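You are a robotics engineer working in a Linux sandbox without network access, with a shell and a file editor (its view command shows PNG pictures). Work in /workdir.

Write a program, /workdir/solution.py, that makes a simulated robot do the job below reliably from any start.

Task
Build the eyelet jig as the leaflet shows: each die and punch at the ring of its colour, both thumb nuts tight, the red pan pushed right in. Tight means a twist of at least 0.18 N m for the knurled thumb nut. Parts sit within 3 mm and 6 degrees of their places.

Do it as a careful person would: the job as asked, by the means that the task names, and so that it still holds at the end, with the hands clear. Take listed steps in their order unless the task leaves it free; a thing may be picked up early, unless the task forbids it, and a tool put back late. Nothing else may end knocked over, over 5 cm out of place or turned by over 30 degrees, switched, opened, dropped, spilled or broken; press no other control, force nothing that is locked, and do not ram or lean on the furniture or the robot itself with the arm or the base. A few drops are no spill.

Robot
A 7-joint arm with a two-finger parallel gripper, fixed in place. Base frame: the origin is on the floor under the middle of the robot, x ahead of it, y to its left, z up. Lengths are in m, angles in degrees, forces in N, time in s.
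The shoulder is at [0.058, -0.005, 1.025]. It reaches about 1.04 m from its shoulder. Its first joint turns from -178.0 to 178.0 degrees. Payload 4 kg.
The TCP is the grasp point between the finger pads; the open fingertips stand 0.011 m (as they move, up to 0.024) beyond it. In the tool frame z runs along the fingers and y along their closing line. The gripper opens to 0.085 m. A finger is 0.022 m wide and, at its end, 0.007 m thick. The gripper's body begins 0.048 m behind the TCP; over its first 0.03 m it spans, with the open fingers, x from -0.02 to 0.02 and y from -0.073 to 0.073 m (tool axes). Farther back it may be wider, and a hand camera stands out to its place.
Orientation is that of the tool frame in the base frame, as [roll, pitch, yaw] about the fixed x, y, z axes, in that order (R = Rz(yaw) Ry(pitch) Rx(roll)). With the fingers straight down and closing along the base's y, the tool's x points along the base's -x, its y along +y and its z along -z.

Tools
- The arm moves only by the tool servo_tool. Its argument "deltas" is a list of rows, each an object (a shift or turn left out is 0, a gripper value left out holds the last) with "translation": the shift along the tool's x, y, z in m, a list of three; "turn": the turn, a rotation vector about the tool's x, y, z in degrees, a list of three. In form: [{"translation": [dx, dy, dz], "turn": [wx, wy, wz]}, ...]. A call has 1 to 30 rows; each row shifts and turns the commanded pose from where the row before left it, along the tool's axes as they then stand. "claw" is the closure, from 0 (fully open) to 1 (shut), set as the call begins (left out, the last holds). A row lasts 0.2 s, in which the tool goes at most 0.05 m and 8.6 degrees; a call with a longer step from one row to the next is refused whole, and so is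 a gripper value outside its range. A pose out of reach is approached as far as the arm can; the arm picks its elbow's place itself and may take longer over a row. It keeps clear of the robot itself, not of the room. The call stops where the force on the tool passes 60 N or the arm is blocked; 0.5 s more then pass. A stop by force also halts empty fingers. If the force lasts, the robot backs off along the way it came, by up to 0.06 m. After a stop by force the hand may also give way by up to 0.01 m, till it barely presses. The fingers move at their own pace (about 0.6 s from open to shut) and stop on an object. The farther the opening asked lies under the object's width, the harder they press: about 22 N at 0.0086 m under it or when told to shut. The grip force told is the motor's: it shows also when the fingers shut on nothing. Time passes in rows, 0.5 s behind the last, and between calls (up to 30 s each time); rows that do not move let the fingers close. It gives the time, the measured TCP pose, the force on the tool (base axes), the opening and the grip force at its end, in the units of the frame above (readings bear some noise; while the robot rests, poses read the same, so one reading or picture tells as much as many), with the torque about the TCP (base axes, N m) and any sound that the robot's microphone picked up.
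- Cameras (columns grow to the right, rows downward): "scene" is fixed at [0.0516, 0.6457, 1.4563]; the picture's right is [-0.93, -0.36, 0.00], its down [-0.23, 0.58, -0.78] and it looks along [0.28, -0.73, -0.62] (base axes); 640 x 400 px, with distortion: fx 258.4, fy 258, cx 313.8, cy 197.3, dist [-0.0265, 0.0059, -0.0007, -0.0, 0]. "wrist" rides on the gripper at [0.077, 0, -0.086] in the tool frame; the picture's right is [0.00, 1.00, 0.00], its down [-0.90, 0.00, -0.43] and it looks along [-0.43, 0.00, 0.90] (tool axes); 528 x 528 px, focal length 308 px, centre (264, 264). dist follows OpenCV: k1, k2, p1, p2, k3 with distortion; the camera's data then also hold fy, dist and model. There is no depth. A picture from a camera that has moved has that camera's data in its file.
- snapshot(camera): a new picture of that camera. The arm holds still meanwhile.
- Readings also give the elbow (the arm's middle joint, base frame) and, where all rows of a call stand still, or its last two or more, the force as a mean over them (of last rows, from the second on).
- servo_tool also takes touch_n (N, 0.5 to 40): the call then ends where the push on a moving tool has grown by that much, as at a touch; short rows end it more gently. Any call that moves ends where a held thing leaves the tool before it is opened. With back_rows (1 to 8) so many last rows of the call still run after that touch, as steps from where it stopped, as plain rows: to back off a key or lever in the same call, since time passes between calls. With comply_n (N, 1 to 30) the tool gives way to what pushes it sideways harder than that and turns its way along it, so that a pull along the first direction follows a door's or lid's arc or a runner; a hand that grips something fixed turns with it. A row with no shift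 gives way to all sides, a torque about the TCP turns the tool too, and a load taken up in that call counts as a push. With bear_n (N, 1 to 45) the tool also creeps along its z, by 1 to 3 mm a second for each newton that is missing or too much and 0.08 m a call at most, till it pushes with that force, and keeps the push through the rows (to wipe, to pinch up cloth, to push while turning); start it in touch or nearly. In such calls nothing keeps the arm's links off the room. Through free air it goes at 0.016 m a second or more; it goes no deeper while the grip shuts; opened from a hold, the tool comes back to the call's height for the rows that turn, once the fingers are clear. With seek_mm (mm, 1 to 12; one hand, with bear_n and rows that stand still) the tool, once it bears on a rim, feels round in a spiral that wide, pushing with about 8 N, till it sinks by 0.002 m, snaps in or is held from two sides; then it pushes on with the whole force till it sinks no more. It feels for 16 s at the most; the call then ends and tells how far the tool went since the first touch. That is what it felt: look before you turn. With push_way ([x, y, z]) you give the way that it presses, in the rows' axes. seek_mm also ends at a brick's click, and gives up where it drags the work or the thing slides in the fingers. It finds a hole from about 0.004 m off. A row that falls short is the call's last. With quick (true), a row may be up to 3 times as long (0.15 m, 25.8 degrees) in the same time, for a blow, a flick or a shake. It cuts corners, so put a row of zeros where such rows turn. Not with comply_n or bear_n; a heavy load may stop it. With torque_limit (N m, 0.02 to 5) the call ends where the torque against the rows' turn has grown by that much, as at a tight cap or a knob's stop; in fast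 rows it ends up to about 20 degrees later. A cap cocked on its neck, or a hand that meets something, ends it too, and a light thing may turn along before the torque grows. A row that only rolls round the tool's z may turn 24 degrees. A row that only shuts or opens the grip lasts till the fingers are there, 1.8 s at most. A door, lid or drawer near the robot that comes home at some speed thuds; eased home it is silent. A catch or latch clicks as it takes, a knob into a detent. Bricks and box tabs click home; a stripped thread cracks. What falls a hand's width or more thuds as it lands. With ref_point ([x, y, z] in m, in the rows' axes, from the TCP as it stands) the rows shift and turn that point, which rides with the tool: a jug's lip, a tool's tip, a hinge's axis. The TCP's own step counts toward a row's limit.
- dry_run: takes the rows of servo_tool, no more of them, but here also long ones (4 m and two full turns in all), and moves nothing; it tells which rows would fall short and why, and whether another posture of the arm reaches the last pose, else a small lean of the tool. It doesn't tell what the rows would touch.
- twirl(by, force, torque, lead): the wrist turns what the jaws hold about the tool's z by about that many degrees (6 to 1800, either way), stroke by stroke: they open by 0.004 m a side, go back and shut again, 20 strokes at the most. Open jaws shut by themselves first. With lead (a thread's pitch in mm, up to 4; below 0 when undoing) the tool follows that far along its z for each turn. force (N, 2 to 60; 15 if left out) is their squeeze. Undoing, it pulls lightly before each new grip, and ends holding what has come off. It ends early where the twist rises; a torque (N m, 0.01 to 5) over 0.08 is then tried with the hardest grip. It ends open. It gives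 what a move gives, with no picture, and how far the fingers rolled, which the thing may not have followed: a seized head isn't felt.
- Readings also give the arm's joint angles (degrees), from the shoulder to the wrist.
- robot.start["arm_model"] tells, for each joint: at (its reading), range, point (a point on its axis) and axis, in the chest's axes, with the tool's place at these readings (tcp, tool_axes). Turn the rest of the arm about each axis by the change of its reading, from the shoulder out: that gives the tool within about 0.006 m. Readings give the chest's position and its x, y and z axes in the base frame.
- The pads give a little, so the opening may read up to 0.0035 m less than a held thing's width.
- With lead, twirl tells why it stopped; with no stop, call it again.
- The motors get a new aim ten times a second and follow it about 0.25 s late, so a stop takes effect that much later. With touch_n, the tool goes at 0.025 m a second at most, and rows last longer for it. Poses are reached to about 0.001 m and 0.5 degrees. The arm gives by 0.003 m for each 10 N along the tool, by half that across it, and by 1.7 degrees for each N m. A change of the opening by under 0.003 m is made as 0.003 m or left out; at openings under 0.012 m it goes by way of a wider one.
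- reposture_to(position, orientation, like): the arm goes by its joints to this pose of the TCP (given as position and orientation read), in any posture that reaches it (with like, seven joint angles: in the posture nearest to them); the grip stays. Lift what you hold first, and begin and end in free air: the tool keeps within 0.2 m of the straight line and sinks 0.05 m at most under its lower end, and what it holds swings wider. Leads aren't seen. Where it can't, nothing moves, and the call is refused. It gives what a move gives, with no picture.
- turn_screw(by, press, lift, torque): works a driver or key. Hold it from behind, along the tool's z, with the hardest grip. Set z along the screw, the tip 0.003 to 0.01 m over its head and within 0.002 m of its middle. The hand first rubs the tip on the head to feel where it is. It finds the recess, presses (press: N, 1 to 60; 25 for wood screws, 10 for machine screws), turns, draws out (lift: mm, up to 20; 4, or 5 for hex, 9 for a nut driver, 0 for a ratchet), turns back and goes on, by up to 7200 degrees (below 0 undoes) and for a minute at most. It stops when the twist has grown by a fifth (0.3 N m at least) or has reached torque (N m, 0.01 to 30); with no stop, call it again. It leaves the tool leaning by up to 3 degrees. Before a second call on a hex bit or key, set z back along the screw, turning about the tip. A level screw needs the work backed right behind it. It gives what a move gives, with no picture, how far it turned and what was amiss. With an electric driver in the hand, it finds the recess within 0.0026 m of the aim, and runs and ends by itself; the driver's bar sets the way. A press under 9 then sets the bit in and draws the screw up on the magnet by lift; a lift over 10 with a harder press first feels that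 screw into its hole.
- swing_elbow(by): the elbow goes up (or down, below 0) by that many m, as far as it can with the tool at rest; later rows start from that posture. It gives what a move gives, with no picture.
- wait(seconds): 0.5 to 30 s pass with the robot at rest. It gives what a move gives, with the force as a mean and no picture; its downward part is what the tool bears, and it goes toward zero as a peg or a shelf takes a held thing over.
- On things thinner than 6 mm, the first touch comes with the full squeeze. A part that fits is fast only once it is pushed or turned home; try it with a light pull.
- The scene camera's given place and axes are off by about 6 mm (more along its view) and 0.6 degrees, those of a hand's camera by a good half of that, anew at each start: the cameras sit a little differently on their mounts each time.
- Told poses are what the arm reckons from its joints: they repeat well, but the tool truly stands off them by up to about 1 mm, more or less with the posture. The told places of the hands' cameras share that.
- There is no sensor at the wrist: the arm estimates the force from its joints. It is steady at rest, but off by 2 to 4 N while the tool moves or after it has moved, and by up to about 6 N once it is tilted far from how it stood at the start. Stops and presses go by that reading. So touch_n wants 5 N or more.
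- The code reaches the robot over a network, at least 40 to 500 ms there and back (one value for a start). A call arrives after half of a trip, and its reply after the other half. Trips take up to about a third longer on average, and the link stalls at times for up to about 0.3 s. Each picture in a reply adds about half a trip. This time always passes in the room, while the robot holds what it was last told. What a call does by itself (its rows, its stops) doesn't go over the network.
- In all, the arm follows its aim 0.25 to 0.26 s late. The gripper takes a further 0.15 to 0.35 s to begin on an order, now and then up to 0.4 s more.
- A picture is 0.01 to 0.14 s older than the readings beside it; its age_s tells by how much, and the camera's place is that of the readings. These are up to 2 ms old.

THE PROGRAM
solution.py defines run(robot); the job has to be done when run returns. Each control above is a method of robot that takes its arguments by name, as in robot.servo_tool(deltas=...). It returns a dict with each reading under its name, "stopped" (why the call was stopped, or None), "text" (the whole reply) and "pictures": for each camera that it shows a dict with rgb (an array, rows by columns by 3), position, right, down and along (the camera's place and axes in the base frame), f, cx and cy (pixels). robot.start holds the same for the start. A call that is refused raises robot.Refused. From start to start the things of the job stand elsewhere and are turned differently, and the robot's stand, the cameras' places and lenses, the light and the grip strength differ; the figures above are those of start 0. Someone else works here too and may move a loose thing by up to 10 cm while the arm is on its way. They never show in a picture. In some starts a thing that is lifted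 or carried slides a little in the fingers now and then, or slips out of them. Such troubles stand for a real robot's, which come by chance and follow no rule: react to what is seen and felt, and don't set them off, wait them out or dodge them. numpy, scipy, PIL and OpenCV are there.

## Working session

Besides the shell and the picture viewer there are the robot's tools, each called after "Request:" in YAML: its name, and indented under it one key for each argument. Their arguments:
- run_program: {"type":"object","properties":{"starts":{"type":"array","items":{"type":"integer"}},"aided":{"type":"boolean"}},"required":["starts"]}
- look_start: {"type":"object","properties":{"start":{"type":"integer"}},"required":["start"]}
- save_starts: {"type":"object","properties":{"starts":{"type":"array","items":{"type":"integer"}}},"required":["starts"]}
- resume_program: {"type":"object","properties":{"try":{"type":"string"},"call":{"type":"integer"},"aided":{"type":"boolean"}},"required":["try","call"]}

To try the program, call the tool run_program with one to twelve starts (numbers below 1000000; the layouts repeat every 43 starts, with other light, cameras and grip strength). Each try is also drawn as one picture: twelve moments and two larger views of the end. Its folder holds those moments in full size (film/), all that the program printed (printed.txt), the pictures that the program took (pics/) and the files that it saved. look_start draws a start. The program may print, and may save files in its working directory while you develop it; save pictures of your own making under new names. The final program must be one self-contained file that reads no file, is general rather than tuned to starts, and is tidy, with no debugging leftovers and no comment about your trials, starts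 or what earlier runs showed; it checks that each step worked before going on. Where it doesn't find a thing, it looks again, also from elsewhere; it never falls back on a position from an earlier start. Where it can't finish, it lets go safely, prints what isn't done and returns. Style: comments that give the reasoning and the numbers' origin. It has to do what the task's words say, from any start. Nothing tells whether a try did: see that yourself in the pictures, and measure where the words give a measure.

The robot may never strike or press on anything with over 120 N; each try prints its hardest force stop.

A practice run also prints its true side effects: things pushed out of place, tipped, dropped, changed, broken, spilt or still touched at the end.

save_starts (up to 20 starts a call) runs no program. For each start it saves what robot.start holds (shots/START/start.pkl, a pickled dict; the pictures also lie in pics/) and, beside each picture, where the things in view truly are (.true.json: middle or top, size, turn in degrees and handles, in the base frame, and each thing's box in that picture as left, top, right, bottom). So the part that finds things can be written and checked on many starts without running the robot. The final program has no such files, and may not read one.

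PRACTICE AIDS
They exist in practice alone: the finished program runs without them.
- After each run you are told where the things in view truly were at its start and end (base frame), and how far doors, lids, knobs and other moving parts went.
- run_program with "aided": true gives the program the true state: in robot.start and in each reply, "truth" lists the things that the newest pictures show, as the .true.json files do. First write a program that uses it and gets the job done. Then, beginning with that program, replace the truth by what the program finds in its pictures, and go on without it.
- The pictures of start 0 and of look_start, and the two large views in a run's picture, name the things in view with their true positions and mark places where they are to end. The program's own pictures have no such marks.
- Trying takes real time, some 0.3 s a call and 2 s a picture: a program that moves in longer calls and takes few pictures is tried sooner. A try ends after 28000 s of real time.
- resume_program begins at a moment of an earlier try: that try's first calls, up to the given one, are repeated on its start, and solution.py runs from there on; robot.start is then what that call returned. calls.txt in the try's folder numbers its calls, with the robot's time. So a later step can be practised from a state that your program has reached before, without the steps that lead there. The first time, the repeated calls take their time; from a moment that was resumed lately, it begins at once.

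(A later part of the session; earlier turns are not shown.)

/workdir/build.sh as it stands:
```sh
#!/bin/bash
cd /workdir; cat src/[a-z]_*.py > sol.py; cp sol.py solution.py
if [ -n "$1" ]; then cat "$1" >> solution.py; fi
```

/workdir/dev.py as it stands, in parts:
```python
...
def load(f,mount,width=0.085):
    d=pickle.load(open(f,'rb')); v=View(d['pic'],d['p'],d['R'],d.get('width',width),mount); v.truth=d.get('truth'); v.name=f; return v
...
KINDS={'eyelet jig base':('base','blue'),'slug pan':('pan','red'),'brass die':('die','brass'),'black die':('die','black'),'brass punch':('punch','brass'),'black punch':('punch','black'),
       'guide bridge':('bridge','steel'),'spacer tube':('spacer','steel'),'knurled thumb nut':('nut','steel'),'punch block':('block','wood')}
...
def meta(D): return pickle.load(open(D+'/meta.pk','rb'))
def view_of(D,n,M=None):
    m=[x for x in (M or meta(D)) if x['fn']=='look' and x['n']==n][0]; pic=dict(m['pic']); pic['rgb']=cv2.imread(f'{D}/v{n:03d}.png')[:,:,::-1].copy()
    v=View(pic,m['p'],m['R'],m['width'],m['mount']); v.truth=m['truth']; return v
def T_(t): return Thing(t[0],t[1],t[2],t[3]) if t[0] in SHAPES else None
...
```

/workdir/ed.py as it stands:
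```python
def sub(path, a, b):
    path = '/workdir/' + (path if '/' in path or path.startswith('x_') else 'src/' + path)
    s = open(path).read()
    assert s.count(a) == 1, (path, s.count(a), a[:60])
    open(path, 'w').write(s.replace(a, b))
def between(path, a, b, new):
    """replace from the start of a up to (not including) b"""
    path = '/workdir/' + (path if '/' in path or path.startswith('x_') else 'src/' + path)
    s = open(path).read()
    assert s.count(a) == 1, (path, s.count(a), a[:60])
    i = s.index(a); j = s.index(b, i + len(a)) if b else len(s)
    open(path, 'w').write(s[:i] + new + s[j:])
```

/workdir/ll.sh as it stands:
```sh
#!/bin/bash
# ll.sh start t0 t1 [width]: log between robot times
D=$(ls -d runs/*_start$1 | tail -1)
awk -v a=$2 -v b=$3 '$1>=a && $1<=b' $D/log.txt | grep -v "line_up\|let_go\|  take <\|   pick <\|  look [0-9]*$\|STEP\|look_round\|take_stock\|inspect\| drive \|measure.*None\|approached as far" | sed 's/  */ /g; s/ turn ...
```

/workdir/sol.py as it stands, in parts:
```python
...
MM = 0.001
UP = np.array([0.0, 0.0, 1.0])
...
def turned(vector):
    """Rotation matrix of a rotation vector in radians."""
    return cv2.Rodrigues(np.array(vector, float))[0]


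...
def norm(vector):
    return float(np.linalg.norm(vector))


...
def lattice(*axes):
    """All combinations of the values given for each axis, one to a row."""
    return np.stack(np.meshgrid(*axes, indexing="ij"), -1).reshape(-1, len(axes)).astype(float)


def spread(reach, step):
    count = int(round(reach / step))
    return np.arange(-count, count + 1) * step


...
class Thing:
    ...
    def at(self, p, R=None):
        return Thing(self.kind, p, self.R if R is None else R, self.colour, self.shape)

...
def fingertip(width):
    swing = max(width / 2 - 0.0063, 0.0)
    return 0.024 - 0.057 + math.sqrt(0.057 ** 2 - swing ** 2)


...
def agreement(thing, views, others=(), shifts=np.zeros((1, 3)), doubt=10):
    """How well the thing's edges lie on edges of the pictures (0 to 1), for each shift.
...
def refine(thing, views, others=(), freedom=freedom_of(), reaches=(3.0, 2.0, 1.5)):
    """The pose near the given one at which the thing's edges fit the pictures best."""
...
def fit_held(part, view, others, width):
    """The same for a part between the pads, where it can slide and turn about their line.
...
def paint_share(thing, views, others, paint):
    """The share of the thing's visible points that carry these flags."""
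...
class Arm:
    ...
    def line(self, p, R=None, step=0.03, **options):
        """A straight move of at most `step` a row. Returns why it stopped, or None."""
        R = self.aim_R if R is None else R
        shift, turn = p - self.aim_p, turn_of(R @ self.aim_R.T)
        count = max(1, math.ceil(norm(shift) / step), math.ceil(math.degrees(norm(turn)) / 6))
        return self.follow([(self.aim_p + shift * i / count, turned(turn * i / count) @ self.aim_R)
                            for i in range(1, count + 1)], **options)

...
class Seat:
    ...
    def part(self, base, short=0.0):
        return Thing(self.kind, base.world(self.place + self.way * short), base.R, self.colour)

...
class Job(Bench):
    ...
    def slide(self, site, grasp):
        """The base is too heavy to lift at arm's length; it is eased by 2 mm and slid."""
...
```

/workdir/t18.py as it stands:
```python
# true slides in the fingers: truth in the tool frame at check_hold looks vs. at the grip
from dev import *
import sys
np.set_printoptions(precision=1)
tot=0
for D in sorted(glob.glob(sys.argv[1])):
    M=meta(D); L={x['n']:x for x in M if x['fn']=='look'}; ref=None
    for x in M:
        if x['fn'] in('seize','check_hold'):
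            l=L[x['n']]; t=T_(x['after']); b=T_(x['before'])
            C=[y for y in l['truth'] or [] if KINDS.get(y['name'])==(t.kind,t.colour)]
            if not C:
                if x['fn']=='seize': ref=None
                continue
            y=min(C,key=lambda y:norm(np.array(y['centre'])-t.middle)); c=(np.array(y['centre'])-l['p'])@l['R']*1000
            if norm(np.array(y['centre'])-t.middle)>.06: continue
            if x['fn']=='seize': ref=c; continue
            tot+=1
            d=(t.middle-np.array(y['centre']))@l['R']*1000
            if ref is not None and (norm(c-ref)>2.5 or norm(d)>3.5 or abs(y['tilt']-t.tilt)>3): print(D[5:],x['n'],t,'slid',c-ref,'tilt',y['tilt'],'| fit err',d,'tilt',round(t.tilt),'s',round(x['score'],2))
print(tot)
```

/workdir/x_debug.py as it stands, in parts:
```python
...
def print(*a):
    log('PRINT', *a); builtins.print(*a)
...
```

```bash
cd /workdir && ./ll.sh 124 1001 1250 200; awk '$1>=1001 && $1<=1245' runs/023_start124/moves.txt | sed 's/  */ /g; s/F \[[^]]*\] T \[[^]]*\]//' | cut -c1-150
```

```text
1001.5 fit base 0.72 d[0.3 -0.1 0.] turn[0. -0. -0.2]
1001.5 fit_in <brass punch [698.6 333.9 740.1] y1 t0> G(h-90 t-10 held[10. -0. 66.5]) Goal<brass punch [621.7 219.2 786.1] y-15 t0> [brass punch -19]
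1006.9 fit brass punch 0.78 d[-0.2 0.3 0.]
1017.6 -> w19.6 f27.6 held[9.3 -0. 66.5]
1017.6 fit brass punch 0.74 d[-0.3 0.4 0.1]
1023.9 fit_held brass punch 0.42 d[-28. 0.4 5.9] turn[0. -34.6 -0.]
1023.9 fit base 0.63 d[-0.4 0.2 0.1] turn[-0. -0. -0.1]
1028.6 fit_held brass punch 0.74 d[-13.7 -0.2 -3.5] turn[0. -14.5 -0.]
1028.6 fit base 0.56 d[0.7 -0.2 0.3] turn[-0.1 -0. 0.2]
1028.6 PRINT Setback: the brass punch has turned in the fingers
1028.6 recover
1029.9 set_down
1060.5 fit base 0.80 d[-0.5 0.1 0.1] turn[-0.1 0.1 -0.3]
1060.5 -> <base [622. 199.7 740.1] y-90 t0> <block [620.6 375.4 740.1] y-0 t0> <black punch [689. 243.7 740.1] y1 t0> <brass punch [523.1 254.2 745.5] y-172 t84> <pan [616.8 199.7 745.1] y-90 t0> <bra
1079.6 fit base 0.71 d[0.1 0.2 -0.1] turn[0. 0. 0.1]
1079.6 -> <base [621.8 199.7 740.1] y-90 t0> <block [620.6 375.4 740.1] y-0 t0> <brass punch [523.1 254.2 745.5] y-172 t84> <black punch [689. 243.7 740.1] y1 t0> <pan [616.6 199.7 745.1] y-90 t0> <br
1079.6 fit_in <black punch [689. 243.7 740.1] y1 t0> G(h90 t0 held[0. 0. 74.4]) Goal<black punch [621.8 180.7 786.1] y-0 t0> [black punch 19]
1093.1 fit black punch 0.80 d[-0.4 0.1 0.]
1102.3 -> w19.6 f28.1 held[-0.4 0. 74.]
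1102.3 fit black punch 0.78 d[0.3 0.2 0.]
1108.5 fit_held black punch 0.76 d[-0.9 -0.4 0.4]
1108.5 fit base 0.56 d[-0.5 -0.1 -0.]
1117.5 ! [622.5 181.5 860.] F [2.8, -0.6, 2.5] ['TOUCH
1117.5 -> True rel[-0.3 0.4 -0.5]
1121.2 fit base 0.55 d[0.3 0.1 0.] turn[0. -0. -0.]
1121.2 measure [black punch 19] 0 a0.70 p0.98
1121.2 fit_in <brass punch [523.1 254.2 745.5] y-172 t84> G(h-82 t0 held[57.2 0. 24.7]) Goal<brass punch [621.8 218.5 786.1] y75 t0> [brass punch -19]
1129.9 fit brass punch 0.76 d[0.2 0.5 -0.] turn[0. -0. -0.]
1139.9 -> w20.0 f27.5 held[56.7 0. 24.8]
1139.9 fit brass punch 0.67 d[-0.1 0.3 -0.]
1163.7 fit_held brass punch 0.80 d[0.4 -0.4 -0.1]
1163.7 fit base 0.68 d[0.4 2.5 -3.4] turn[0.1 -0. 0.]
1165.7 fit_held brass punch 0.80 d[0.3 -0.1 -0.1]
1165.7 fit base 0.63 d[0.1 -0.7 -0.8]
1171.1 ! [600.4 226.7 881.3] F [1.0, -1.1, -1.4] ['TOUCH
1171.1 -> False rel[0. -0. 35.7]
1177.9 fit_held brass punch 0.76 d[-0.4 0.2 -0.1]
1183.5 ! [603.2 224. 881.3] F [4.5, 1.5, -2.1] ['TOUCH
1183.5 -> False rel[2. 3.2 36.1]
1190.2 fit_held brass punch 0.79 d[0.9 0. -7.5] turn[-0. 6.3 0.]
1190.2 PRINT Setback: the brass punch has turned in the fingers
1190.2 recover
1194.3 set_down
1239.5 PRINT Setback: out of reach
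1239.5 recover
1241.4 PRINT Setback: out of reach
1241.4 recover
1243.3 PRINT Setback: out of reach
1243.3 recover
1245.2 PRINT Setback: out of reach
1245.2 recover
1247.1 PRINT Setback: out of reach
1247.1 recover
1249.0 PRINT Setback: out of reach
1249.8 PRINT Not done: brass punch
1001.5 #390 follow [621.4 134.6 904.6]  w 0.0352 q [20.0, 43.0, 13.1, 69.8, -9.7, 68.2, -59.1] 
1005.7 #392 follow [698.9 321.7 861.6]  w 0.0352 q [26.6, 64.7, 16.1, 32.8, -24.3, 80.6, -106.3] 
1006.9 #393 grip [698.9 321.7 861.7]  w 0.03 q [26.6, 64.7, 16.1, 32.8, -24.3, 80.5, -106.3] 
1008.2 #395 follow [697.8 325.4 845.3]  w 0.03 q [27.0, 65.4, 15.9, 34.2, -24.3, 78.5, -106.0] 
1009.1 #396 trim [698.9 325.3 845.1]  w 0.03 q [27.0, 65.6, 16.0, 34.0, -24.4, 78.5, -106.5] 
1010.1 #397 trim [697.9 326.1 845.2]  w 0.03 q [27.1, 65.5, 16.0, 34.2, -24.4, 78.4, -106.6] 
1010.9 #398 trim [698.5 324.7 845.2]  w 0.03 q [26.8, 65.8, 15.9, 33.4, -24.4, 79.1, -106.3] 
1013.5 #399 follow [698.1 331.9 807.4]  w 0.03 q [27.4, 68.2, 15.6, 35.0, -24.7, 75.2, -105.9] 
1014.4 #400 trim [698.1 332. 807.7]  w 0.03 q [27.4, 68.2, 15.6, 35.1, -24.7, 75.1, -105.9] 
1015.4 #401 trim [699.1 333.1 807.3]  w 0.03 q [27.5, 68.4, 15.7, 34.7, -24.7, 75.2, -106.5] 
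1016.4 #402 trim [698.1 331.3 807.3]  w 0.03 q [27.6, 67.9, 15.6, 35.9, -24.6, 74.5, -105.8] 
1017.6 #403 grip [697.9 331.7 807.2]  w 0.0196 q [27.6, 67.9, 15.6, 35.8, -24.6, 74.5, -105.9] 
1019.2 #405 follow [698.2 331.9 822.2]  w 0.0196 q [27.5, 67.2, 15.8, 34.6, -24.4, 76.3, -106.4] 
1023.9 #406 follow [622.2 215. 903.1]  w 0.0192 q [26.7, 42.9, 19.5, 72.4, -24.6, 63.2, -107.3] 
1026.1 #408 follow [624.9 231.5 902.3]  w 0.0192 q [37.3, 65.6, 30.5, 29.4, -7.7, 103.1, -126.0] 
1027.0 #409 trim [625.3 231.6 902.5]  w 0.0192 q [36.8, 66.3, 30.3, 27.8, -7.9, 104.4, -125.9] 
1027.8 #410 trim [625.2 231.7 902.7]  w 0.0192 q [36.8, 66.3, 30.3, 27.8, -7.9, 104.4, -125.9] 
1028.6 #411 trim [625.9 232.1 902.6]  w 0.0192 q [36.7, 66.5, 30.3, 27.2, -8.0, 104.7, -125.9] 
1029.9 #413 grip [625.9 232.2 902.9]  w 0.0192 q [36.7, 66.5, 30.3, 27.2, -7.9, 104.7, -125.9] 
1034.7 #414 follow [518.9 305.2 833.8]  w 0.0192 q [57.8, 68.4, 31.7, 46.3, 1.0, 94.9, -128.1] 
1037.7 #415 follow [518.1 305.5 812.2]  w 0.0192 q [57.9, 70.1, 31.4, 46.7, 0.5, 93.2, -129.0] 
1039.0 #416 grip [518.1 305.5 812.1]  w 0.0296 q [57.9, 70.1, 31.4, 46.7, 0.5, 93.2, -129.0] 
1040.6 #417 follow [518.3 306.1 851.7]  w 0.0296 q [57.9, 67.2, 31.9, 45.5, 1.3, 96.7, -127.5] 
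1041.4 #418 follow [517.6 306.2 866.6]  w 0.0296 q [57.9, 66.2, 32.1, 44.9, 1.6, 98.2, -126.9] 
1043.5 #419 grip [517.7 306.3 866.9]  w 0.0848 q [57.9, 66.2, 32.1, 44.8, 1.6, 98.2, -126.9] 
1045.8 #420 follow [517.2 288.1 939.5]  w 0.0848 q [45.6, 37.2, 23.8, 75.9, -14.6, 70.1, -113.2] 
1050.1 #422 follow [460.2 250.3 927.5]  w 0.0848 q [34.2, 17.9, 3.0, 113.1, -2.3, 29.3, -42.0] 
1054.8 #424 follow [517.1 288. 939.2]  w 0.0848 q [22.3, 37.6, -17.8, 74.9, 11.6, 69.3, 37.0] 
1059.2 #426 follow [460.2 250.4 928. ]  w 0.0848 q [2.7, 22.6, -38.5, 112.3, 29.8, 32.5, 98.3] 
1060.5 #427 raise_elbow [460.2 250.6 927.4]  w 0.0848 q [12.4, 20.1, -25.1, 112.7, 18.9, 30.0, 108.3] 
1062.9 #429 grip [460.3 250.6 927.5]  w 0.0848 q [12.4, 20.1, -25.1, 112.6, 18.9, 30.1, 108.2] 
1065.0 #430 follow [622.4 219.7 940.3]  w 0.0848 q [12.2, 47.0, -21.4, 57.6, 16.1, 78.1, 116.3] 
1069.4 #432 follow [558.2 193.7 928.3]  w 0.0848 q [18.5, 24.9, -3.6, 101.9, 3.0, 33.2, 43.2] 
1074.0 #434 follow [621.9 219. 940.4]  w 0.0848 q [30.0, 45.3, 19.3, 59.2, -13.6, 77.3, -36.4] 
1078.3 #436 follow [558.3 193.5 928. ]  w 0.0848 q [48.0, 27.8, 38.6, 103.2, -31.8, 37.6, -96.4] 
1079.6 #437 raise_elbow [558.1 193.8 928.2]  w 0.0848 q [43.0, 26.4, 31.0, 103.0, -25.5, 35.9, -101.8] 
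1089.4 #439 follow [652. 211.6 879.5]  w 0.0848 q [14.0, 51.5, -13.3, 58.0, 11.3, 70.4, 51.4] 
1091.2 #440 follow [689.9 244. 869.6]  w 0.0848 q [16.8, 61.0, -15.0, 39.7, 13.7, 80.2, 63.6] 
1093.1 #441 grip [689.8 243.8 869.4]  w 0.0296 q [16.8, 61.0, -15.0, 39.8, 13.7, 80.1, 63.6] 
1094.2 #443 follow [690.2 243.2 853.4]  w 0.0296 q [16.7, 61.7, -14.9, 41.2, 13.8, 78.0, 63.4] 
1095.1 #444 trim [689.1 243.2 853.2]  w 0.0296 q [16.3, 61.9, -15.2, 41.0, 13.4, 78.4, 63.7] 
1095.9 #445 trim [689.2 243.3 853.2]  w 0.0296 q [16.7, 62.0, -15.0, 40.5, 13.6, 78.8, 63.6] 
1098.6 #446 follow [689. 243.8 813.9]  w 0.0296 q [16.5, 64.1, -14.7, 43.5, 13.9, 73.9, 63.1] 
1099.4 #447 trim [688.8 243.4 814.7]  w 0.0296 q [16.5, 63.5, -14.5, 44.6, 14.0, 72.9, 62.3] 
1100.2 #448 trim [689.6 242.6 814.8]  w 0.0296 q [16.2, 64.0, -14.9, 43.5, 13.7, 73.9, 63.3] 
1101.1 #449 trim [688.9 243.6 814.1]  w 0.0296 q [16.3, 63.6, -14.8, 44.5, 13.9, 72.9, 62.9] 
1102.3 #450 grip [688.7 243.6 814.1]  w 0.0196 q [16.3, 63.6, -14.8, 44.6, 13.9, 72.8, 62.9] 
1103.8 #452 follow [688.5 243.6 828.5]  w 0.0196 q [16.3, 62.7, -14.9, 43.9, 13.8, 74.5, 63.0] 
1108.5 #453 follow [621.2 180.8 932.6]  w 0.0196 q [9.8, 44.3, -17.0, 63.3, 12.3, 73.7, 64.5] 
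1109.7 #455 follow [620.9 180.7 932.1]  w 0.0196 q [9.8, 44.3, -17.0, 63.3, 12.3, 73.8, 64.5] 
1111.7 #456 follow [621.5 180.9 902.4]  w 0.0196 q [9.7, 45.9, -16.7, 66.0, 12.8, 69.6, 64.0] 
1112.6 #457 trim [621.7 181.1 903. ]  w 0.0196 q [9.7, 46.2, -16.8, 65.2, 12.6, 70.5, 64.2] 
1117.5 #458 follow [622.5 181.5 860. ]  w 0.0196 q [9.8, 48.9, -16.3, 68.3, 13.4, 64.8, 63.6] stopped in row 19: the force on the tool changed by as m
1118.7 #459 grip [622.5 181.5 859.9]  w 0.0296 q [9.8, 48.9, -16.3, 68.3, 13.4, 64.8, 63.6] 
1120.3 #460 follow [622. 181.4 900.3]  w 0.0296 q [9.7, 46.4, -16.8, 65.5, 12.7, 70.0, 64.1] 
1121.2 #461 follow [621.7 181.2 915.2]  w 0.0296 q [9.7, 45.6, -17.0, 64.0, 12.5, 72.2, 64.3] 
1128.2 #463 follow [513.8 310.9 831.4]  w 0.0296 q [47.8, 45.9, 24.0, 81.9, -20.3, 56.6, -100.5] 
1129.1 #464 follow [514.2 310.9 825. ]  w 0.0296 q [47.7, 46.4, 23.9, 82.2, -20.5, 55.8, -100.3] 
1129.9 #465 grip [514.1 310.8 824.8]  w 0.0296 q [47.7, 46.4, 23.9, 82.3, -20.5, 55.7, -100.3] 
1131.0 #467 follow [514.4 310.3 808.6]  w 0.0296 q [47.4, 47.7, 23.4, 83.0, -21.1, 53.6, -99.8] 
1131.9 #468 trim [513.6 310.5 808.2]  w 0.0296 q [47.2, 47.5, 23.2, 83.4, -21.6, 53.2, -99.8] 
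1132.7 #469 trim [514.7 310.6 809.4]  w 0.0296 q [47.5, 47.7, 23.5, 82.8, -21.2, 53.8, -100.2] 
1133.6 #470 trim [514.6 310.7 808.1]  w 0.0296 q [47.5, 47.8, 23.5, 82.9, -21.2, 53.7, -100.2] 
1136.2 #471 follow [513.5 310.7 769.7]  w 0.0296 q [46.9, 51.2, 22.2, 84.2, -22.7, 49.1, -99.1] 
1137.0 #472 trim [515. 310.3 769.8]  w 0.0296 q [46.3, 51.2, 21.9, 83.9, -22.9, 49.4, -98.6] 
1137.9 #473 trim [514.8 311.4 770.2]  w 0.0296 q [46.4, 51.2, 21.9, 83.8, -22.9, 49.5, -98.8] 
1138.7 #474 trim [514.9 310.2 770.1]  w 0.0296 q [46.3, 51.2, 21.9, 84.0, -22.9, 49.4, -98.6] 
1139.9 #475 grip [514.1 310.1 770. ]  w 0.02 q [47.0, 51.1, 22.3, 84.3, -22.5, 48.9, -99.2] 
1141.5 #477 follow [514.2 310.7 785.7]  w 0.02 q [47.3, 49.7, 22.9, 83.8, -22.0, 50.8, -99.7] 
1148.4 #478 follow [493.4 257.1 786. ]  w 0.02 q [96.9, 69.1, 59.0, 121.4, 42.5, -2.6, -42.7] 
1153.8 #479 raise_elbow [493.3 256.7 786.3]  w 0.02 q [92.2, 63.4, 50.4, 121.4, -73.0, -7.9, 75.4] 
1156.0 #480 raise_elbow [493.4 257. 786.3]  w 0.02 q [67.5, 51.6, 13.2, 120.6, -80.6, -39.8, 92.5] 
1161.5 #481 follow [603.3 223.2 887.4]  w 0.02 q [76.1, 66.7, 35.6, 116.1, -72.9, -52.5, 172.3] 
1162.7 #482 raise_elbow [603.3 223.2 887.8]  w 0.02 q [72.1, 64.6, 29.8, 116.0, -72.2, -57.9, 174.2] 
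1163.7 #483 raise_elbow [603.4 223.1 887.6]  w 0.02 q [69.7, 63.5, 26.2, 115.9, -71.6, -61.0, 175.4] 
1164.8 #485 follow [600.7 227.5 888.1]  w 0.02 q [71.8, 64.0, 28.3, 115.7, -72.8, -59.0, 175.4] 
1165.7 #486 trim [600.9 226.9 888.1]  w 0.02 q [71.7, 64.0, 28.3, 115.7, -72.8, -59.0, 175.4] 
1166.8 #488 follow [600.2 225.4 889.2]  w 0.02 q [71.7, 63.9, 28.4, 116.0, -72.7, -59.1, 175.2] 
1167.7 #489 trim [599.8 226.2 887.7]  w 0.02 q [71.9, 64.2, 28.4, 115.8, -72.9, -59.1, 175.7] 
1168.5 #490 trim [601.1 226.7 889.2]  w 0.02 q [71.8, 64.2, 28.4, 115.7, -72.8, -59.4, 175.0] 
1169.4 #491 trim [600. 226.5 888. ]  w 0.02 q [72.4, 64.3, 29.2, 115.8, -73.0, -58.3, 175.7] 
1171.1 #492 follow [600.4 226.7 881.3]  w 0.02 q [72.3, 65.3, 29.0, 115.4, -73.2, -58.3, 175.1] stopped in row 5: the force on the tool changed by as 
1172.1 #493 follow [601.7 225.6 880.3]  w 0.02 q [72.3, 66.6, 29.2, 114.9, -73.5, -59.4, 173.7] 
1173.4 #494 follow [599.7 226. 888.1]  w 0.02 q [72.6, 64.3, 29.4, 115.9, -73.1, -58.0, 175.3] 
1175.9 #495 follow [603.2 223.1 888.2]  w 0.02 q [73.4, 65.3, 31.6, 116.0, -72.5, -56.5, 173.3] 
1176.9 #496 raise_elbow [603.2 223. 888.6]  w 0.02 q [71.4, 64.3, 28.8, 116.0, -72.0, -59.1, 174.2] 
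1177.9 #497 raise_elbow [603.1 223.2 888.3]  w 0.02 q [69.2, 63.4, 25.5, 115.9, -71.6, -61.9, 175.3] 
1179.1 #499 follow [603.2 223.1 888.5]  w 0.02 q [69.2, 63.4, 25.6, 115.9, -71.5, -61.9, 175.3] 
1179.9 #500 trim [604.1 223.5 887.4]  w 0.02 q [69.1, 63.3, 25.6, 116.0, -70.9, -61.6, 175.5] 
1180.8 #501 trim [604. 222.4 888.7]  w 0.02 q [69.8, 63.4, 26.6, 115.9, -71.8, -60.6, 175.8] 
1181.8 #502 trim [602.5 223.8 887.2]  w 0.02 q [69.9, 63.5, 26.5, 116.1, -71.3, -60.7, 175.3] 
1183.5 #503 follow [603.2 224. 881.3]  w 0.0196 q [69.9, 64.7, 26.5, 115.7, -71.5, -61.0, 174.5] stopped in row 6: the force on the tool changed by as
1184.6 #504 follow [605.8 223.1 880.1]  w 0.0196 q [69.8, 65.9, 26.7, 115.1, -71.6, -61.8, 173.5] 
1185.8 #505 follow [603.2 223.1 887.9]  w 0.0196 q [70.1, 63.6, 26.9, 116.2, -71.2, -60.5, 175.0] 
1188.3 #506 follow [603.6 222.8 888. ]  w 0.0196 q [71.9, 64.5, 29.5, 115.8, -72.4, -58.2, 174.7] 
1189.2 #507 raise_elbow [603.6 223. 887.9]  w 0.0196 q [71.9, 64.5, 29.5, 115.8, -72.4, -58.1, 174.8] 
1190.2 #508 raise_elbow [603.6 223. 888. ]  w 0.0196 q [71.9, 64.5, 29.5, 115.8, -72.4, -58.1, 174.8] 
1191.3 #510 grip [603.6 223. 888. ]  w 0.0196 q [71.9, 64.5, 29.5, 115.8, -72.4, -58.1, 174.8] 
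1194.3 #511 follow [603.1 223. 928.1]  w 0.0196 q [79.3, 62.4, 41.2, 117.8, -72.9, -48.2, 175.6] 
1201.3 #512 follow [487. 211.5 786.4]  w 0.0196 q [57.9, 47.4, 7.7, 127.3, -71.1, -39.8, 59.1] 
1208.0 #513 follow [516.2 284.5 787. ]  w 0.0196 q [17.9, 49.7, -24.3, 86.3, -155.5, -48.7, 11.2] 
1209.1 #514 raise_elbow [516. 284.6 786.9]  w 0.0196 q [20.6, 48.7, -19.5, 86.4, -160.2, -47.6, 14.8] 
1210.6 #515 follow [517.6 286. 787.6]  w 0.0196 q [18.3, 49.9, -23.7, 85.3, -156.6, -49.4, 10.5] 
1211.7 #516 raise_elbow [517.5 286. 787.8]  w 0.0196 q [20.4, 49.1, -19.8, 85.4, -160.5, -48.6, 13.3] 
1214.8 #517 follow [517.4 286.3 768.6]  w 0.0196 q [18.3, 51.8, -23.9, 85.8, -154.9, -47.5, 9.1] 
1216.4 #518 grip [517.3 286.3 768.6]  w 0.0304 q [18.2, 51.8, -23.9, 85.8, -154.9, -47.5, 9.1] 
1218.0 #519 follow [518. 286.2 806.5]  w 0.0304 q [17.2, 48.6, -25.9, 84.5, -155.9, -52.1, 9.9] 
1218.9 #520 follow [517.6 286.7 821.4]  w 0.0304 q [16.9, 47.4, -26.6, 83.8, -156.4, -54.0, 10.3] 
1220.5 #521 grip [517.7 286.8 821.2]  w 0.0852 q [16.9, 47.5, -26.6, 83.8, -156.4, -54.1, 10.3] 
1223.0 #522 follow [504.9 263.6 940.5]  w 0.0852 q [9.6, 38.4, -37.2, 79.8, -156.6, -69.6, 37.2] 
1224.6 #523 raise_elbow [504.8 263.7 939.9]  w 0.0852 q [21.7, 34.3, -14.9, 80.3, -171.2, -66.7, 48.4] 
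1228.9 #525 follow [446.6 228.3 928. ]  w 0.0852 q [-7.0, 22.5, -48.5, 115.9, -144.8, -33.1, 102.6] 
1230.2 #526 raise_elbow [446.4 228.6 927.6]  w 0.0852 q [-0.4, 19.9, -39.0, 116.1, -152.6, -30.8, 109.7] 
1231.6 #527 raise_elbow [446.5 228.4 927.7]  w 0.0852 q [9.9, 17.4, -25.4, 116.4, -163.3, -28.8, 119.7] 
1236.1 #529 follow [504.8 263.7 939.7]  w 0.0852 q [-3.0, 72.3, -103.1, 79.4, -105.8, -105.5, 175.4] 
1237.0 #530 raise_elbow [504.7 263.7 939.6]  w 0.0852 q [-3.0, 72.2, -103.0, 79.5, -105.8, -105.4, 175.3] 
1238.0 #531 raise_elbow [504.7 263.7 939.7]  w 0.0852 q [-3.0, 72.2, -103.0, 79.5, -105.8, -105.4, 175.3] 
1239.5 #533 follow [499.3 261.3 938.2]  w 0.0852 q [-0.2, 81.3, -117.4, 82.8, -94.7, -117.4, 175.6] 
1240.3 #534 grip [499.1 261.5 938.4]  w 0.0852 q [-0.1, 81.2, -117.4, 82.8, -94.7, -117.4, 175.5] 
1241.4 #535 follow [496.4 261.3 938.5]  w 0.0852 q [-0.2, 81.2, -117.4, 83.8, -94.8, -117.2, 175.2] 
1242.2 #536 grip [496.4 261.4 938.4]  w 0.0852 q [-0.2, 81.2, -117.4, 83.8, -94.8, -117.2, 175.2] 
1243.3 #537 follow [494.4 261.1 938.5]  w 0.0852 q [-0.3, 81.2, -117.4, 84.2, -95.0, -117.2, 175.3] 
1244.1 #538 grip [494.5 261.1 938.5]  w 0.0852 q [-0.3, 81.2, -117.4, 84.2, -95.0, -117.2, 175.3] 
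```

```bash
cd /workdir && OMP_NUM_THREADS=1 python3 t18.py 'runs/02*' | sed 's/  */ /g'; python3 -c "
import pickle; s=pickle.load(open('shots/0/start.pkl','rb')); print(s['arm_model'])"
```

```text
021_start43 76 black punch slid [ 0.8 -0. -0.1] tilt 6 | fit err [0.9 0.7 1.7] tilt 0 s 0.63
021_start43 77 black punch slid [-15.8 0.2 -17.4] tilt 75 | fit err [19.1 0.4 24.4] tilt 1 s 0.31
021_start47 24 pan slid [ 0.5 -0.8 1.8] tilt 4 | fit err [-1. 0.8 -1.5] tilt 0 s 0.5
021_start50 88 black punch slid [-0.4 -0.6 0.2] tilt 0 | fit err [ 0.6 -0.1 0.7] tilt 4 s 0.74
021_start50 89 black punch slid [-0.3 -0.9 0. ] tilt 4 | fit err [0.9 0.3 1.2] tilt 0 s 0.67
021_start50 90 black punch slid [-1. 0.3 -1.6] tilt 7 | fit err [ 1.2 -0.5 2.8] tilt 0 s 0.52
021_start50 91 black punch slid [-1.5 -0.7 -1.8] tilt 9 | fit err [2.8 0.3 4.2] tilt 5 s 0.54
021_start50 92 black punch slid [-2.3 0.5 -2.5] tilt 14 | fit err [-2.1 -0.2 3. ] tilt 13 s 0.58
021_start59 35 brass die slid [-0.5 0.1 1.1] tilt 105 | fit err [-0.2 0. 0.2] tilt 109 s 0.71
021_start59 36 brass die slid [-0.3 -0.3 0.9] tilt 100 | fit err [-0.7 0.4 0.2] tilt 105 s 0.72
021_start69 57 brass die slid [0.2 0.7 1.7] tilt 0 | fit err [ 2.1 1. -3.4] tilt 0 s 0.74
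021_start69 73 nut slid [ 0.3 -0.1 3.8] tilt 2 | fit err [ 0.4 0.3 -2.3] tilt 2 s 0.68
021_start69 74 nut slid [-0.2 -0.3 3.4] tilt 2 | fit err [ 0.8 -0.2 -2.1] tilt 0 s 0.68
021_start69 87 black punch slid [ 0.8 0.6 -0.1] tilt 3 | fit err [-1.7 -0.6 -3.1] tilt 3 s 0.77
021_start69 88 black punch slid [ 0.8 -0.1 -0.1] tilt 6 | fit err [-1.1 -0.1 -3.2] tilt 0 s 0.66
021_start69 89 black punch slid [ 2.9 0.3 -5.6] tilt 2 | fit err [-0.7 -0.4 -3.5] tilt 3 s 0.81
021_start69 90 black punch slid [ 3.3 -0.1 -5.7] tilt 5 | fit err [-1. 0.2 -0.5] tilt 4 s 0.77
021_start69 91 black punch slid [ 3.7 0.3 -5.6] tilt 1 | fit err [-0.6 -0.6 -0.7] tilt 0 s 0.76
021_start73 99 black punch slid [ 0.1 -0.3 -0.4] tilt 5 | fit err [2.7 1.4 0.3] tilt 0 s 0.66
022_start60 37 black die slid [0.2 0. 0.5] tilt 105 | fit err [-0.1 -1.1 0.9] tilt 109 s 0.7
022_start60 38 black die slid [-0.1 0.3 1. ] tilt 102 | fit err [ 0.2 -1.1 0.2] tilt 105 s 0.73
022_start61 22 brass die slid [ 0.2 -0.4 4.3] tilt 4 | fit err [ 1. -0.1 -1.3] tilt 2 s 0.68
022_start61 23 brass die slid [-0.2 -0.7 3.9] tilt 4 | fit err [ 0.6 0.1 -0.8] tilt 0 s 0.71
022_start61 45 bridge slid [ 0.7 -0.7 3.5] tilt 0 | fit err [-0.5 0.2 -1. ] tilt 0 s 0.73
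022_start61 46 bridge slid [ 0.5 -0.5 3.9] tilt 0 | fit err [-0.6 0.2 -0.3] tilt 0 s 0.8
022_start61 62 brass punch slid [ 0. -0. 1.6] tilt 0 | fit err [1.8 0.1 1.4] tilt 5 s 0.62
022_start61 63 brass punch slid [-0.2 0.5 1.5] tilt 5 | fit err [ 1.9 -0.2 1.6] tilt 0 s 0.59
022_start61 64 brass punch slid [-1.9 -0.1 1.4] tilt 8 | fit err [ 3.4 -0.1 2.1] tilt 0 s 0.52
022_start61 65 brass punch slid [-1.9 -0.3 1.4] tilt 11 | fit err [3.5 0.2 2.1] tilt 0 s 0.44
022_start61 66 brass punch slid [-2.6 -0.1 0.6] tilt 12 | fit err [-0.1 0.1 0.5] tilt 12 s 0.64
022_start61 67 brass punch slid [-2.7 0.3 1.2] tilt 1 | fit err [0.1 0.1 0.2] tilt 0 s 0.58
022_start74 27 brass die slid [-0.2 -0.9 0.9] tilt 105 | fit err [ 0. -0.3 0.2] tilt 110 s 0.69
022_start74 28 brass die slid [-0.8 0.2 0.5] tilt 100 | fit err [ 0.9 -1.1 0.9] tilt 105 s 0.73
022_start81 93 brass die slid [ 0.4 -0.2 0.2] tilt 3 | fit err [-3.7 0.4 4.2] tilt 0 s 0.61
022_start83 69 black punch slid [-0.9 -0.3 12.8] tilt 1 | fit err [-1.2 0.1 2.8] tilt 1 s 0.73
022_start83 70 black punch slid [-1.3 -0.6 13.7] tilt 1 | fit err [-0.8 0.5 1.8] tilt 0 s 0.77
023_start100 60 brass punch slid [-23.4 -0.2 4.1] tilt 55 | fit err [12.4 0.8 1.9] tilt 31 s 0.6
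023_start100 61 brass punch slid [-28.2 0.3 -5. ] tilt 48 | fit err [-1.2 0.4 -0.1] tilt 46 s 0.75
023_start106 48 bridge slid [ 0.1 -0.1 3.7] tilt 0 | fit err [ 0.6 0.4 -1.1] tilt 0 s 0.77
023_start106 49 bridge slid [ 0.3 -0.4 3.6] tilt 1 | fit err [0.8 1.2 0.2] tilt 0 s 0.82
023_start106 53 nut slid [ 0.4 -0.5 7.8] tilt 2 | fit err [-0.1 -0. 0.5] tilt 0 s 0.63
023_start106 54 nut slid [-0.3 0.1 8.6] tilt 2 | fit err [ 0.4 -1.1 -0.3] tilt 0 s 0.62
023_start124 74 brass punch slid [-1.7 -0.6 15.5] tilt 19 | fit err [-7.7 2.4 -6. ] tilt 35 s 0.42
023_start124 75 brass punch slid [-7.4 -0.5 13.3] tilt 3 | fit err [-9. 2.1 -3.1] tilt 14 s 0.74
023_start124 93 brass punch slid [-0.1 -0.4 -3.4] tilt 6 | fit err [ 1.8 0.8 -1.4] tilt 6 s 0.79
023_start96 18 pan slid [ 0.3 -0.1 0.2] tilt 1 | fit err [-0. 0.7 4.5] tilt 10 s 0.61
394
{'at': [-23.33, 24.12, -62.42, 88.95, 21.54, 80.08, 139.21], 'range': [[-175.0, 175.0], [-126.0, 126.0], [-175.0, 175.0], [2.0, 145.0], [-175.0, 175.0], [-117.0, 117.0], [-175.0, 175.0]], 'point': [[0.06, 0.0, -0.1284], [0.0579, -0.0049, 0.0], [0.1343, -0.0448, 0.192], [0.2097, -0.0741, 0.3863], [0.3616, 0.0647, 0.3527], [0.4405, 0.133, 0.3344], [0.4403, 0.1332, 0.167]], 'axis': [[0.0, 0.0, 1.0], [0.396, 0.9183, 0.0], [-0.3753, 0.1618, -0.9127], [-0.5595, 0.7455, 0.3623], [-0.7458, -0.6435, 0.1724], [-0.6532, 0.7572, 0.0006], [0.0005, -0.0004, 1.0]], 'slides': [False, False, False, False, False, False, False], 'tcp': [0.4402, 0.1333, 0.0249], 'tool_axes': [[-1.0, 0.0001, 0.0005], [0.0001, 1.0, 0.0004], [-0.0005, 0.0004, -1.0]]}
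```

```bash
cd /workdir && cp -r src bak/src_d && cat dev.py | sed -n 1,200p | grep -n "^def \|^KINDS\|^T_" ; grep -n "def view_of" -A8 dev.py; grep -n "def meta" -A4 dev.py; grep -h -B0 "held thing left" runs/02*/log.txt | grep " ! " | wc -l; for d in runs/02*; do awk -v d=$d '/fit_in|put_aside/{k=$3" "$4} /take </{t=$1} /-> w/{t=$1} / ! .*held thing left/{print d, k, $1-t, $3,$4,$5,$6}' $d/log.txt; done
```

```text
5:def load(f,mount,width=0.085):
7:def overlay(v,things,X=None,half=60,out=390,others=()):
18:def show(ims,cols=4,f='pics/m.png'):
22:KINDS={'eyelet jig base':('base','blue'),'slug pan':('pan','red'),'brass die':('die','brass'),'black die':('die','black'),'brass punch':('punch','brass'),'black punch':('punch','black'),
24:def from_truth(t):
27:def dataset():
29:def truth_of(D):
34:def scene(D,pat='[CSW]*'):
38:def layout_truth(s):
50:def flagim(f):
55:def meta(D): return pickle.load(open(D+'/meta.pk','rb'))
56:def view_of(D,n,M=None):
59:def T_(t): return Thing(t[0],t[1],t[2],t[3]) if t[0] in SHAPES else None
60:def rundir(s): return sorted(glob.glob(f'runs/*_start{s}'))[-1] if '_' not in str(s) else 'runs/'+s
56:def view_of(D,n,M=None):
57-    m=[x for x in (M or meta(D)) if x['fn']=='look' and x['n']==n][0]; pic=dict(m['pic']); pic['rgb']=cv2.imread(f'{D}/v{n:03d}.png')[:,:,::-1].copy()
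58-    v=View(pic,m['p'],m['R'],m['width'],m['mount']); v.truth=m['truth']; return v
59-def T_(t): return Thing(t[0],t[1],t[2],t[3]) if t[0] in SHAPES else None
60-def rundir(s): return sorted(glob.glob(f'runs/*_start{s}'))[-1] if '_' not in str(s) else 'runs/'+s
55:def meta(D): return pickle.load(open(D+'/meta.pk','rb'))
56-def view_of(D,n,M=None):
57-    m=[x for x in (M or meta(D)) if x['fn']=='look' and x['n']==n][0]; pic=dict(m['pic']); pic['rgb']=cv2.imread(f'{D}/v{n:03d}.png')[:,:,::-1].copy()
58-    v=View(pic,m['p'],m['R'],m['width'],m['mount']); v.truth=m['truth']; return v
59-def T_(t): return Thing(t[0],t[1],t[2],t[3]) if t[0] in SHAPES else None
17
runs/020_start47 <black die 3.5 [549.8 338.3 900.5] F
runs/020_start47 <brass die 3.8 [585.6 231.7 900.4] F
runs/020_start69 <spacer [ 3 [ 659.1 -270.3 902.2]
runs/021_start47 <brass die 3.5 [576. 293.2 794.1] F
runs/022_start49 <spacer [493.9 3.9 [533.8 -54.1 835.1] F
runs/022_start60 <pan [484.9 5.5 [499.1 49.5 815. ]
runs/022_start60 <nut [ 4.3 [579.4 -98.6 779.6] F
runs/022_start61 <spacer [748.8 3.8 [706.8 139. 831.8] F
runs/022_start83 <pan [559.8 5.4 [537.5 280.9 775.9] F
runs/023_start100 <nut [ 5.5 [520.7 -65. 793. ]
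runs/023_start106 <black die 2.1 [680.6 359.8 807. ]
runs/023_start108 <pan [487.1 4 [500. 114.6 787.9] F
runs/023_start108 <brass die 1.6 [580.6 234.9 806.8] F
runs/023_start122 <pan [170.6 5.9 [228.3 379.7 785.9] F
runs/023_start124 <spacer [691.9 5.6 [613.2 109.8 884.4] F
runs/023_start124 <nut [619.6 6.4 [548.4 197.8 827.7] F
runs/023_start89 <bridge [561.1 3.3 [558.8 10.1 781.1] F
```

```bash
cd /workdir && cat > p1.py <<'EOF'
from ed import *
between('src/d_find.py', 'def fit_held(', 'def paint_share(', '''def fit_held(part, view, others, width):
    """The same for a part between the pads, where it can slide and turn about their line.

    One picture hardly shows a shift along the line of sight, so a part that is not where it was
    gripped is sought where its weight would take it. It turns only if something knocks it, so a
    turn has to explain the picture clearly better than a slide.
    """
    y, z = view.tool_R.T[1:]
    down, across = np.cross(y, np.cross(y, UP)), np.cross(y, UP)
    slides = lattice(np.arange(-2, 21), spread(3, 1)) * MM
    shifts, pivot = slides @ np.array([down, across]), view.tool_p + z * (fingertip(width) - 6 * MM)
    shifting = np.vstack([np.c_[down * 1.5, across * 0.4, y * 0.5] * MM, np.zeros((3, 3))])

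    def search(pitches, freedom):
        turns = [turned(y * math.radians(pitch)) for pitch in pitches]
        trials = [part.at(pivot + turn @ (part.p - pivot), turn @ part.R) for turn in turns]
        scores = np.array([agreement(trial, [view], others, shifts, 50) for trial in trials])
        turn, shift = np.unravel_index((scores - 15 * np.abs(slides[:, 1])).argmax(), scores.shape)
        return refine(trials[turn].at(trials[turn].p + shifts[shift]), [view], others, freedom)

    poses = [refine(part, [view], others, shifting), search([0], shifting),
             search(spread(40, 4), np.c_[shifting, np.r_[0, 0, 0, y * math.radians(2)]])]
    scores = [agreement(pose, [view], others, doubt=50)[0] for pose in poses]
    found = poses[np.argmax(np.array(scores) - (0, 0.03, 0.09))]
    return agreement(found, [view], others)[0], found


''')
EOF
cp sol.py sol_old.py; python3 p1.py && ./build.sh x_debug.py && cat > t19.py <<'EOF'
# old vs new fit_held against the truth (lateral error of the middle, corrected by the base's error in the same look)
from dev import *
import sys, sol_old
np.set_printoptions(precision=1)
E=[]
for D in sorted(glob.glob(sys.argv[1])):
    M=meta(D); L={x['n']:x for x in M if x['fn']=='look'}
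    for x in M:
        if x['fn']!='check_hold': continue
        l=L[x['n']]; b=T_(x['before']); t=T_(x['after'])
        C=[y for y in l['truth'] or [] if KINDS.get(y['name'])==(t.kind,t.colour)]
        if not C: continue
        y=min(C,key=lambda y:norm(np.array(y['centre'])-t.middle))
        if norm(np.array(y['centre'])-t.middle)>.06: continue
        v=view_of(D,x['n'],M); O=[T_(o) for o in x['others']]
        s0,a=sol_old.fit_held(b,v,O,l['width']); s1,n=fit_held(b,v,O,l['width'])
        e=[(q.middle-np.array(y['centre']))*1000 for q in (a,n)]
        E.append([norm(e[0][:2]),norm(e[1][:2]),e[0][2],e[1][2],abs(a.tilt-y['tilt']),abs(n.tilt-y['tilt'])])
        if abs(E[-1][0]-E[-1][1])>0.7 or abs(E[-1][2]-E[-1][3])>2.5 or abs(a.tilt-n.tilt)>1.5: print(D[5:],x['n'],t,'true t',y['tilt'],'old',e[0],round(a.tilt),round(s0,2),'new',e[1],round(n.tilt),round(s1,2))
E=np.array(E); np.set_printoptions(precision=2); print(len(E),np.median(np.abs(E),0),np.percentile(np.abs(E),90,axis=0))
EOF
time OMP_NUM_THREADS=1 python3 t19.py 'runs/02[123]*' | sed 's/  */ /g'
```

```text
021_start43 75 black punch true t 3 old [ 0.6 1.1 -0.8] 2 0.75 new [ 0.2 -0.3 -1.4] 0 0.65
021_start47 24 pan true t 4 old [-0.9 -2. -9. ] 12 0.55 new [-0.8 -1.7 0.5] 0 0.42
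021_start50 24 pan true t 0 old [ 6.4 2.2 -25.3] 40 0.5 new [-2.1 -0.4 -2.5] 0 0.56
021_start50 48 brass die true t 105 old [-0.2 -0.1 0.1] 105 0.61 new [ 2.2 -0.6 -2.3] 105 0.67
021_start50 91 black punch true t 9 old [ 2.2 -2.4 -3.9] 5 0.54 new [ 0.9 -1.4 -3.3] 0 0.43
021_start50 92 black punch true t 14 old [-1.3 1.5 -3.1] 13 0.58 new [ 2.6 -2.4 -4.6] 0 0.31
021_start59 35 brass die true t 105 old [ 0. -0.2 -0.1] 109 0.71 new [ 0.1 -0.6 -0.9] 105 0.67
021_start69 57 brass die true t 0 old [1.5 1.8 3.4] 0 0.74 new [1.2 0.9 1.8] 0 0.74
021_start69 73 nut true t 2 old [-0.2 -0.5 2.3] 2 0.68 new [-0.3 0.2 1.5] 0 0.65
021_start69 87 black punch true t 3 old [ 0.6 3.6 -0.1] 3 0.77 new [ 0.6 1.8 -0.6] 0 0.66
021_start69 89 black punch true t 2 old [0.4 3.5 0.8] 3 0.81 new [ 0.3 0.9 -0.8] 0 0.75
021_start69 90 black punch true t 5 old [-0.2 0.8 -0.7] 4 0.76 new [-0.1 3.5 -0.1] 0 0.65
021_start73 98 black punch true t 3 old [ 1.6 1.6 -0.1] 3 0.72 new [1.3 0.8 0.2] 0 0.64
022_start49 69 nut true t 1 old [-0.3 1.1 -0.5] 3 0.51 new [-0.5 0.6 0.1] 0 0.39
022_start60 28 pan true t 5 old [-0.2 -0.4 -0.7] 5 0.78 new [-0.9 -0.4 -4.3] 0 0.69
022_start60 37 black die true t 105 old [-1.1 -0.6 -0.6] 109 0.7 new [-1.2 -0.3 -0.6] 105 0.54
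022_start61 22 brass die true t 4 old [-0.2 -1. 1.3] 2 0.68 new [ 0.1 -0.3 0.1] 0 0.64
022_start61 62 brass punch true t 0 old [ 1.5 1.4 -1. ] 5 0.62 new [ 0.2 -0.1 -0.9] 0 0.6
022_start74 19 pan true t 0 old [-0.4 1.2 -0.7] 4 0.79 new [0.5 0.8 0.2] 0 0.78
022_start74 27 brass die true t 105 old [-0. -0.3 -0.2] 110 0.69 new [ 0.7 -0.2 -1.3] 105 0.65
022_start74 36 brass die true t 2 old [-0.7 -0.3 -1.8] 1 0.68 new [-0.6 0.2 -5.4] 1 0.67
023_start124 75 brass punch true t 3 old [ 0.4 9.7 -0.9] 14 0.74 new [-1.5 2.3 -2.2] 0 0.73
023_start124 93 brass punch true t 6 old [-1.3 1.2 -1.7] 6 0.78 new [ 1.9 0.7 -1.5] 0 0.69
023_start94 54 brass punch true t 0 old [ 1.9 -1.1 -0.7] 3 0.73 new [ 0.7 -0. -1.1] 0 0.67
023_start96 70 nut true t 0 old [-0.1 0.3 0.4] 0 0.52 new [-0.2 1.4 -1.3] 0 0.58
346 [0.84 0.83 0.65 0.7 0.3 0.3 ] [1.73 1.69 1.64 1.8 2.37 2.57]
real	0m48.598s
user	0m47.754s
sys	0m0.772s
```

```bash
cd /workdir && python3 - <<'EOF'
from ed import *
sub('src/d_find.py','(0, 0.03, 0.09)','(0, 0.025, 0.06)')
sub('src/d_find.py','down * 1.5, across * 0.4, y * 0.5','down * 0.6, across * 0.4, y * 0.5')
sub('src/d_find.py','''It turns only if something knocks it, so a
    turn has to explain the picture clearly better than a slide.''','''A slide has to explain the picture
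    better than staying put does, and a turn, which is rarer, better still.''')
EOF
./build.sh x_debug.py; OMP_NUM_THREADS=1 python3 t19.py 'runs/02[123]*' | sed 's/  */ /g'
```

```text
021_start47 24 pan true t 4 old [-0.9 -2. -9. ] 12 0.55 new [ 0.1 -1.1 -5.7] 12 0.5
021_start50 24 pan true t 0 old [ 6.4 2.2 -25.3] 40 0.5 new [-2. -0.3 -2.3] 0 0.55
021_start50 48 brass die true t 105 old [-0.2 -0.1 0.1] 105 0.61 new [ 2.2 -0.5 -2.3] 105 0.68
021_start50 56 brass die true t 1 old [ 0. 0.9 -0.9] 0 0.7 new [ 0.7 -0.2 -6.2] 0 0.74
021_start50 92 black punch true t 14 old [-1.3 1.5 -3.1] 13 0.58 new [ 2.6 -2.4 -4.7] 0 0.31
021_start59 35 brass die true t 105 old [ 0. -0.2 -0.1] 109 0.71 new [ 0.1 -0.6 -0.8] 105 0.67
021_start69 73 nut true t 2 old [-0.2 -0.5 2.3] 2 0.68 new [-0.2 0. 1.7] 0 0.66
021_start69 89 black punch true t 2 old [0.4 3.5 0.8] 3 0.81 new [ 0.3 0.4 -1.8] 0 0.75
022_start74 19 pan true t 0 old [-0.4 1.2 -0.7] 4 0.79 new [0.5 0.8 0.2] 0 0.79
022_start74 27 brass die true t 105 old [-0. -0.3 -0.2] 110 0.69 new [ 0.6 -0.2 -1.3] 105 0.65
022_start77 53 nut true t 1 old [-0.1 -0. -0.1] 0 0.62 new [-0.4 1.1 -1.7] 0 0.65
023_start100 61 brass punch true t 48 old [-0.1 1.1 -0.5] 46 0.75 new [-0.1 0.7 -3.1] 44 0.69
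023_start124 75 brass punch true t 3 old [ 0.4 9.7 -0.9] 14 0.74 new [-1.2 2.7 -5. ] 0 0.72
023_start94 54 brass punch true t 0 old [ 1.9 -1.1 -0.7] 3 0.73 new [ 0.5 0.1 -1.5] 0 0.67
023_start96 70 nut true t 0 old [-0.1 0.3 0.4] 0 0.52 new [-0.3 1.7 -1.7] 0 0.59
346 [0.84 0.84 0.65 0.71 0.3 0.3 ] [1.73 1.7 1.64 1.77 2.37 1.92]
```

```bash
cd /workdir && for k in nut spacer bridge die punch pan; do echo -n "$k: "; for d in runs/02[123]*; do grep -A3 "drive \[[a-z]* $k" $d/log.txt | grep -- "-> [TF].* rel" | sed 's/.*rel\[//; s/\]//' ; done | awk -v k=$k '{v=(k=="pan")?-$2:$3; printf "%.0f\n", v*2}' | sort -n | uniq -c | awk '{printf "%.1f:%d ", $2/2,$1}'; echo; done; for d in runs/02[123]*; do awk '/fasten \[steel nut/{s=0} /fingers rolled/{match($0,/rolled: [0-9.]*/); s+=substr($0,RSTART+8,RLENGTH-8)} /-> True [0-9.]*$/{printf "%d/%s ", s, $NF}' $d/log.txt; done
```

```text
nut: 6.5:6 7.0:23 7.5:20 8.0:2 
spacer: -0.5:6 -0.0:25 0.0:14 0.5:7 
bridge: -0.5:1 -0.0:5 0.0:9 0.5:8 
die: -1.0:2 -0.5:12 -0.0:6 0.0:14 0.5:14 1.0:1 2.5:1 
punch: -2.0:1 -0.5:4 -0.0:8 0.0:13 0.5:12 1.0:11 4.0:1 33.5:1 34.5:3 35.0:2 35.5:3 36.0:2 36.5:1 
pan: -1.0:2 -0.5:1 -0.0:2 0.0:5 0.5:10 1.0:2 1.5:1 
2165/0.0 2175/0.0 2306/0.0 2227/0.0 2206/0.0 2192/0.0 2164/0.0 2215/0.0 2202/0.6 2172/0.0 2167/0.0 2175/0.0 2193/0.0 2174/0.0 2202/0.0 2203/0.0 2165/0.0 2194/0.0 2184/0.0 2178/0.0 2191/0.0 2200/0.0 2153/0.0 2175/0.0 2186/0.0 2196/0.0 2223/0.0 2216/0.0 2224/0.4 2215/0.0 2171/0.0 2212/0.0 2204/0.0 2209/0.0 2180/0.0 2169/0.0 2156/0.1 2182/0.0 2167/0.0 2175/0.0 2201/0.0 2211/0.0 2170/0.0 2179/0.0 2212/0.0 2155/0.0 2189/0.0 2166/0.0 2189/0.0 2171/0.0 2217/0.0 2147/0.0 
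```

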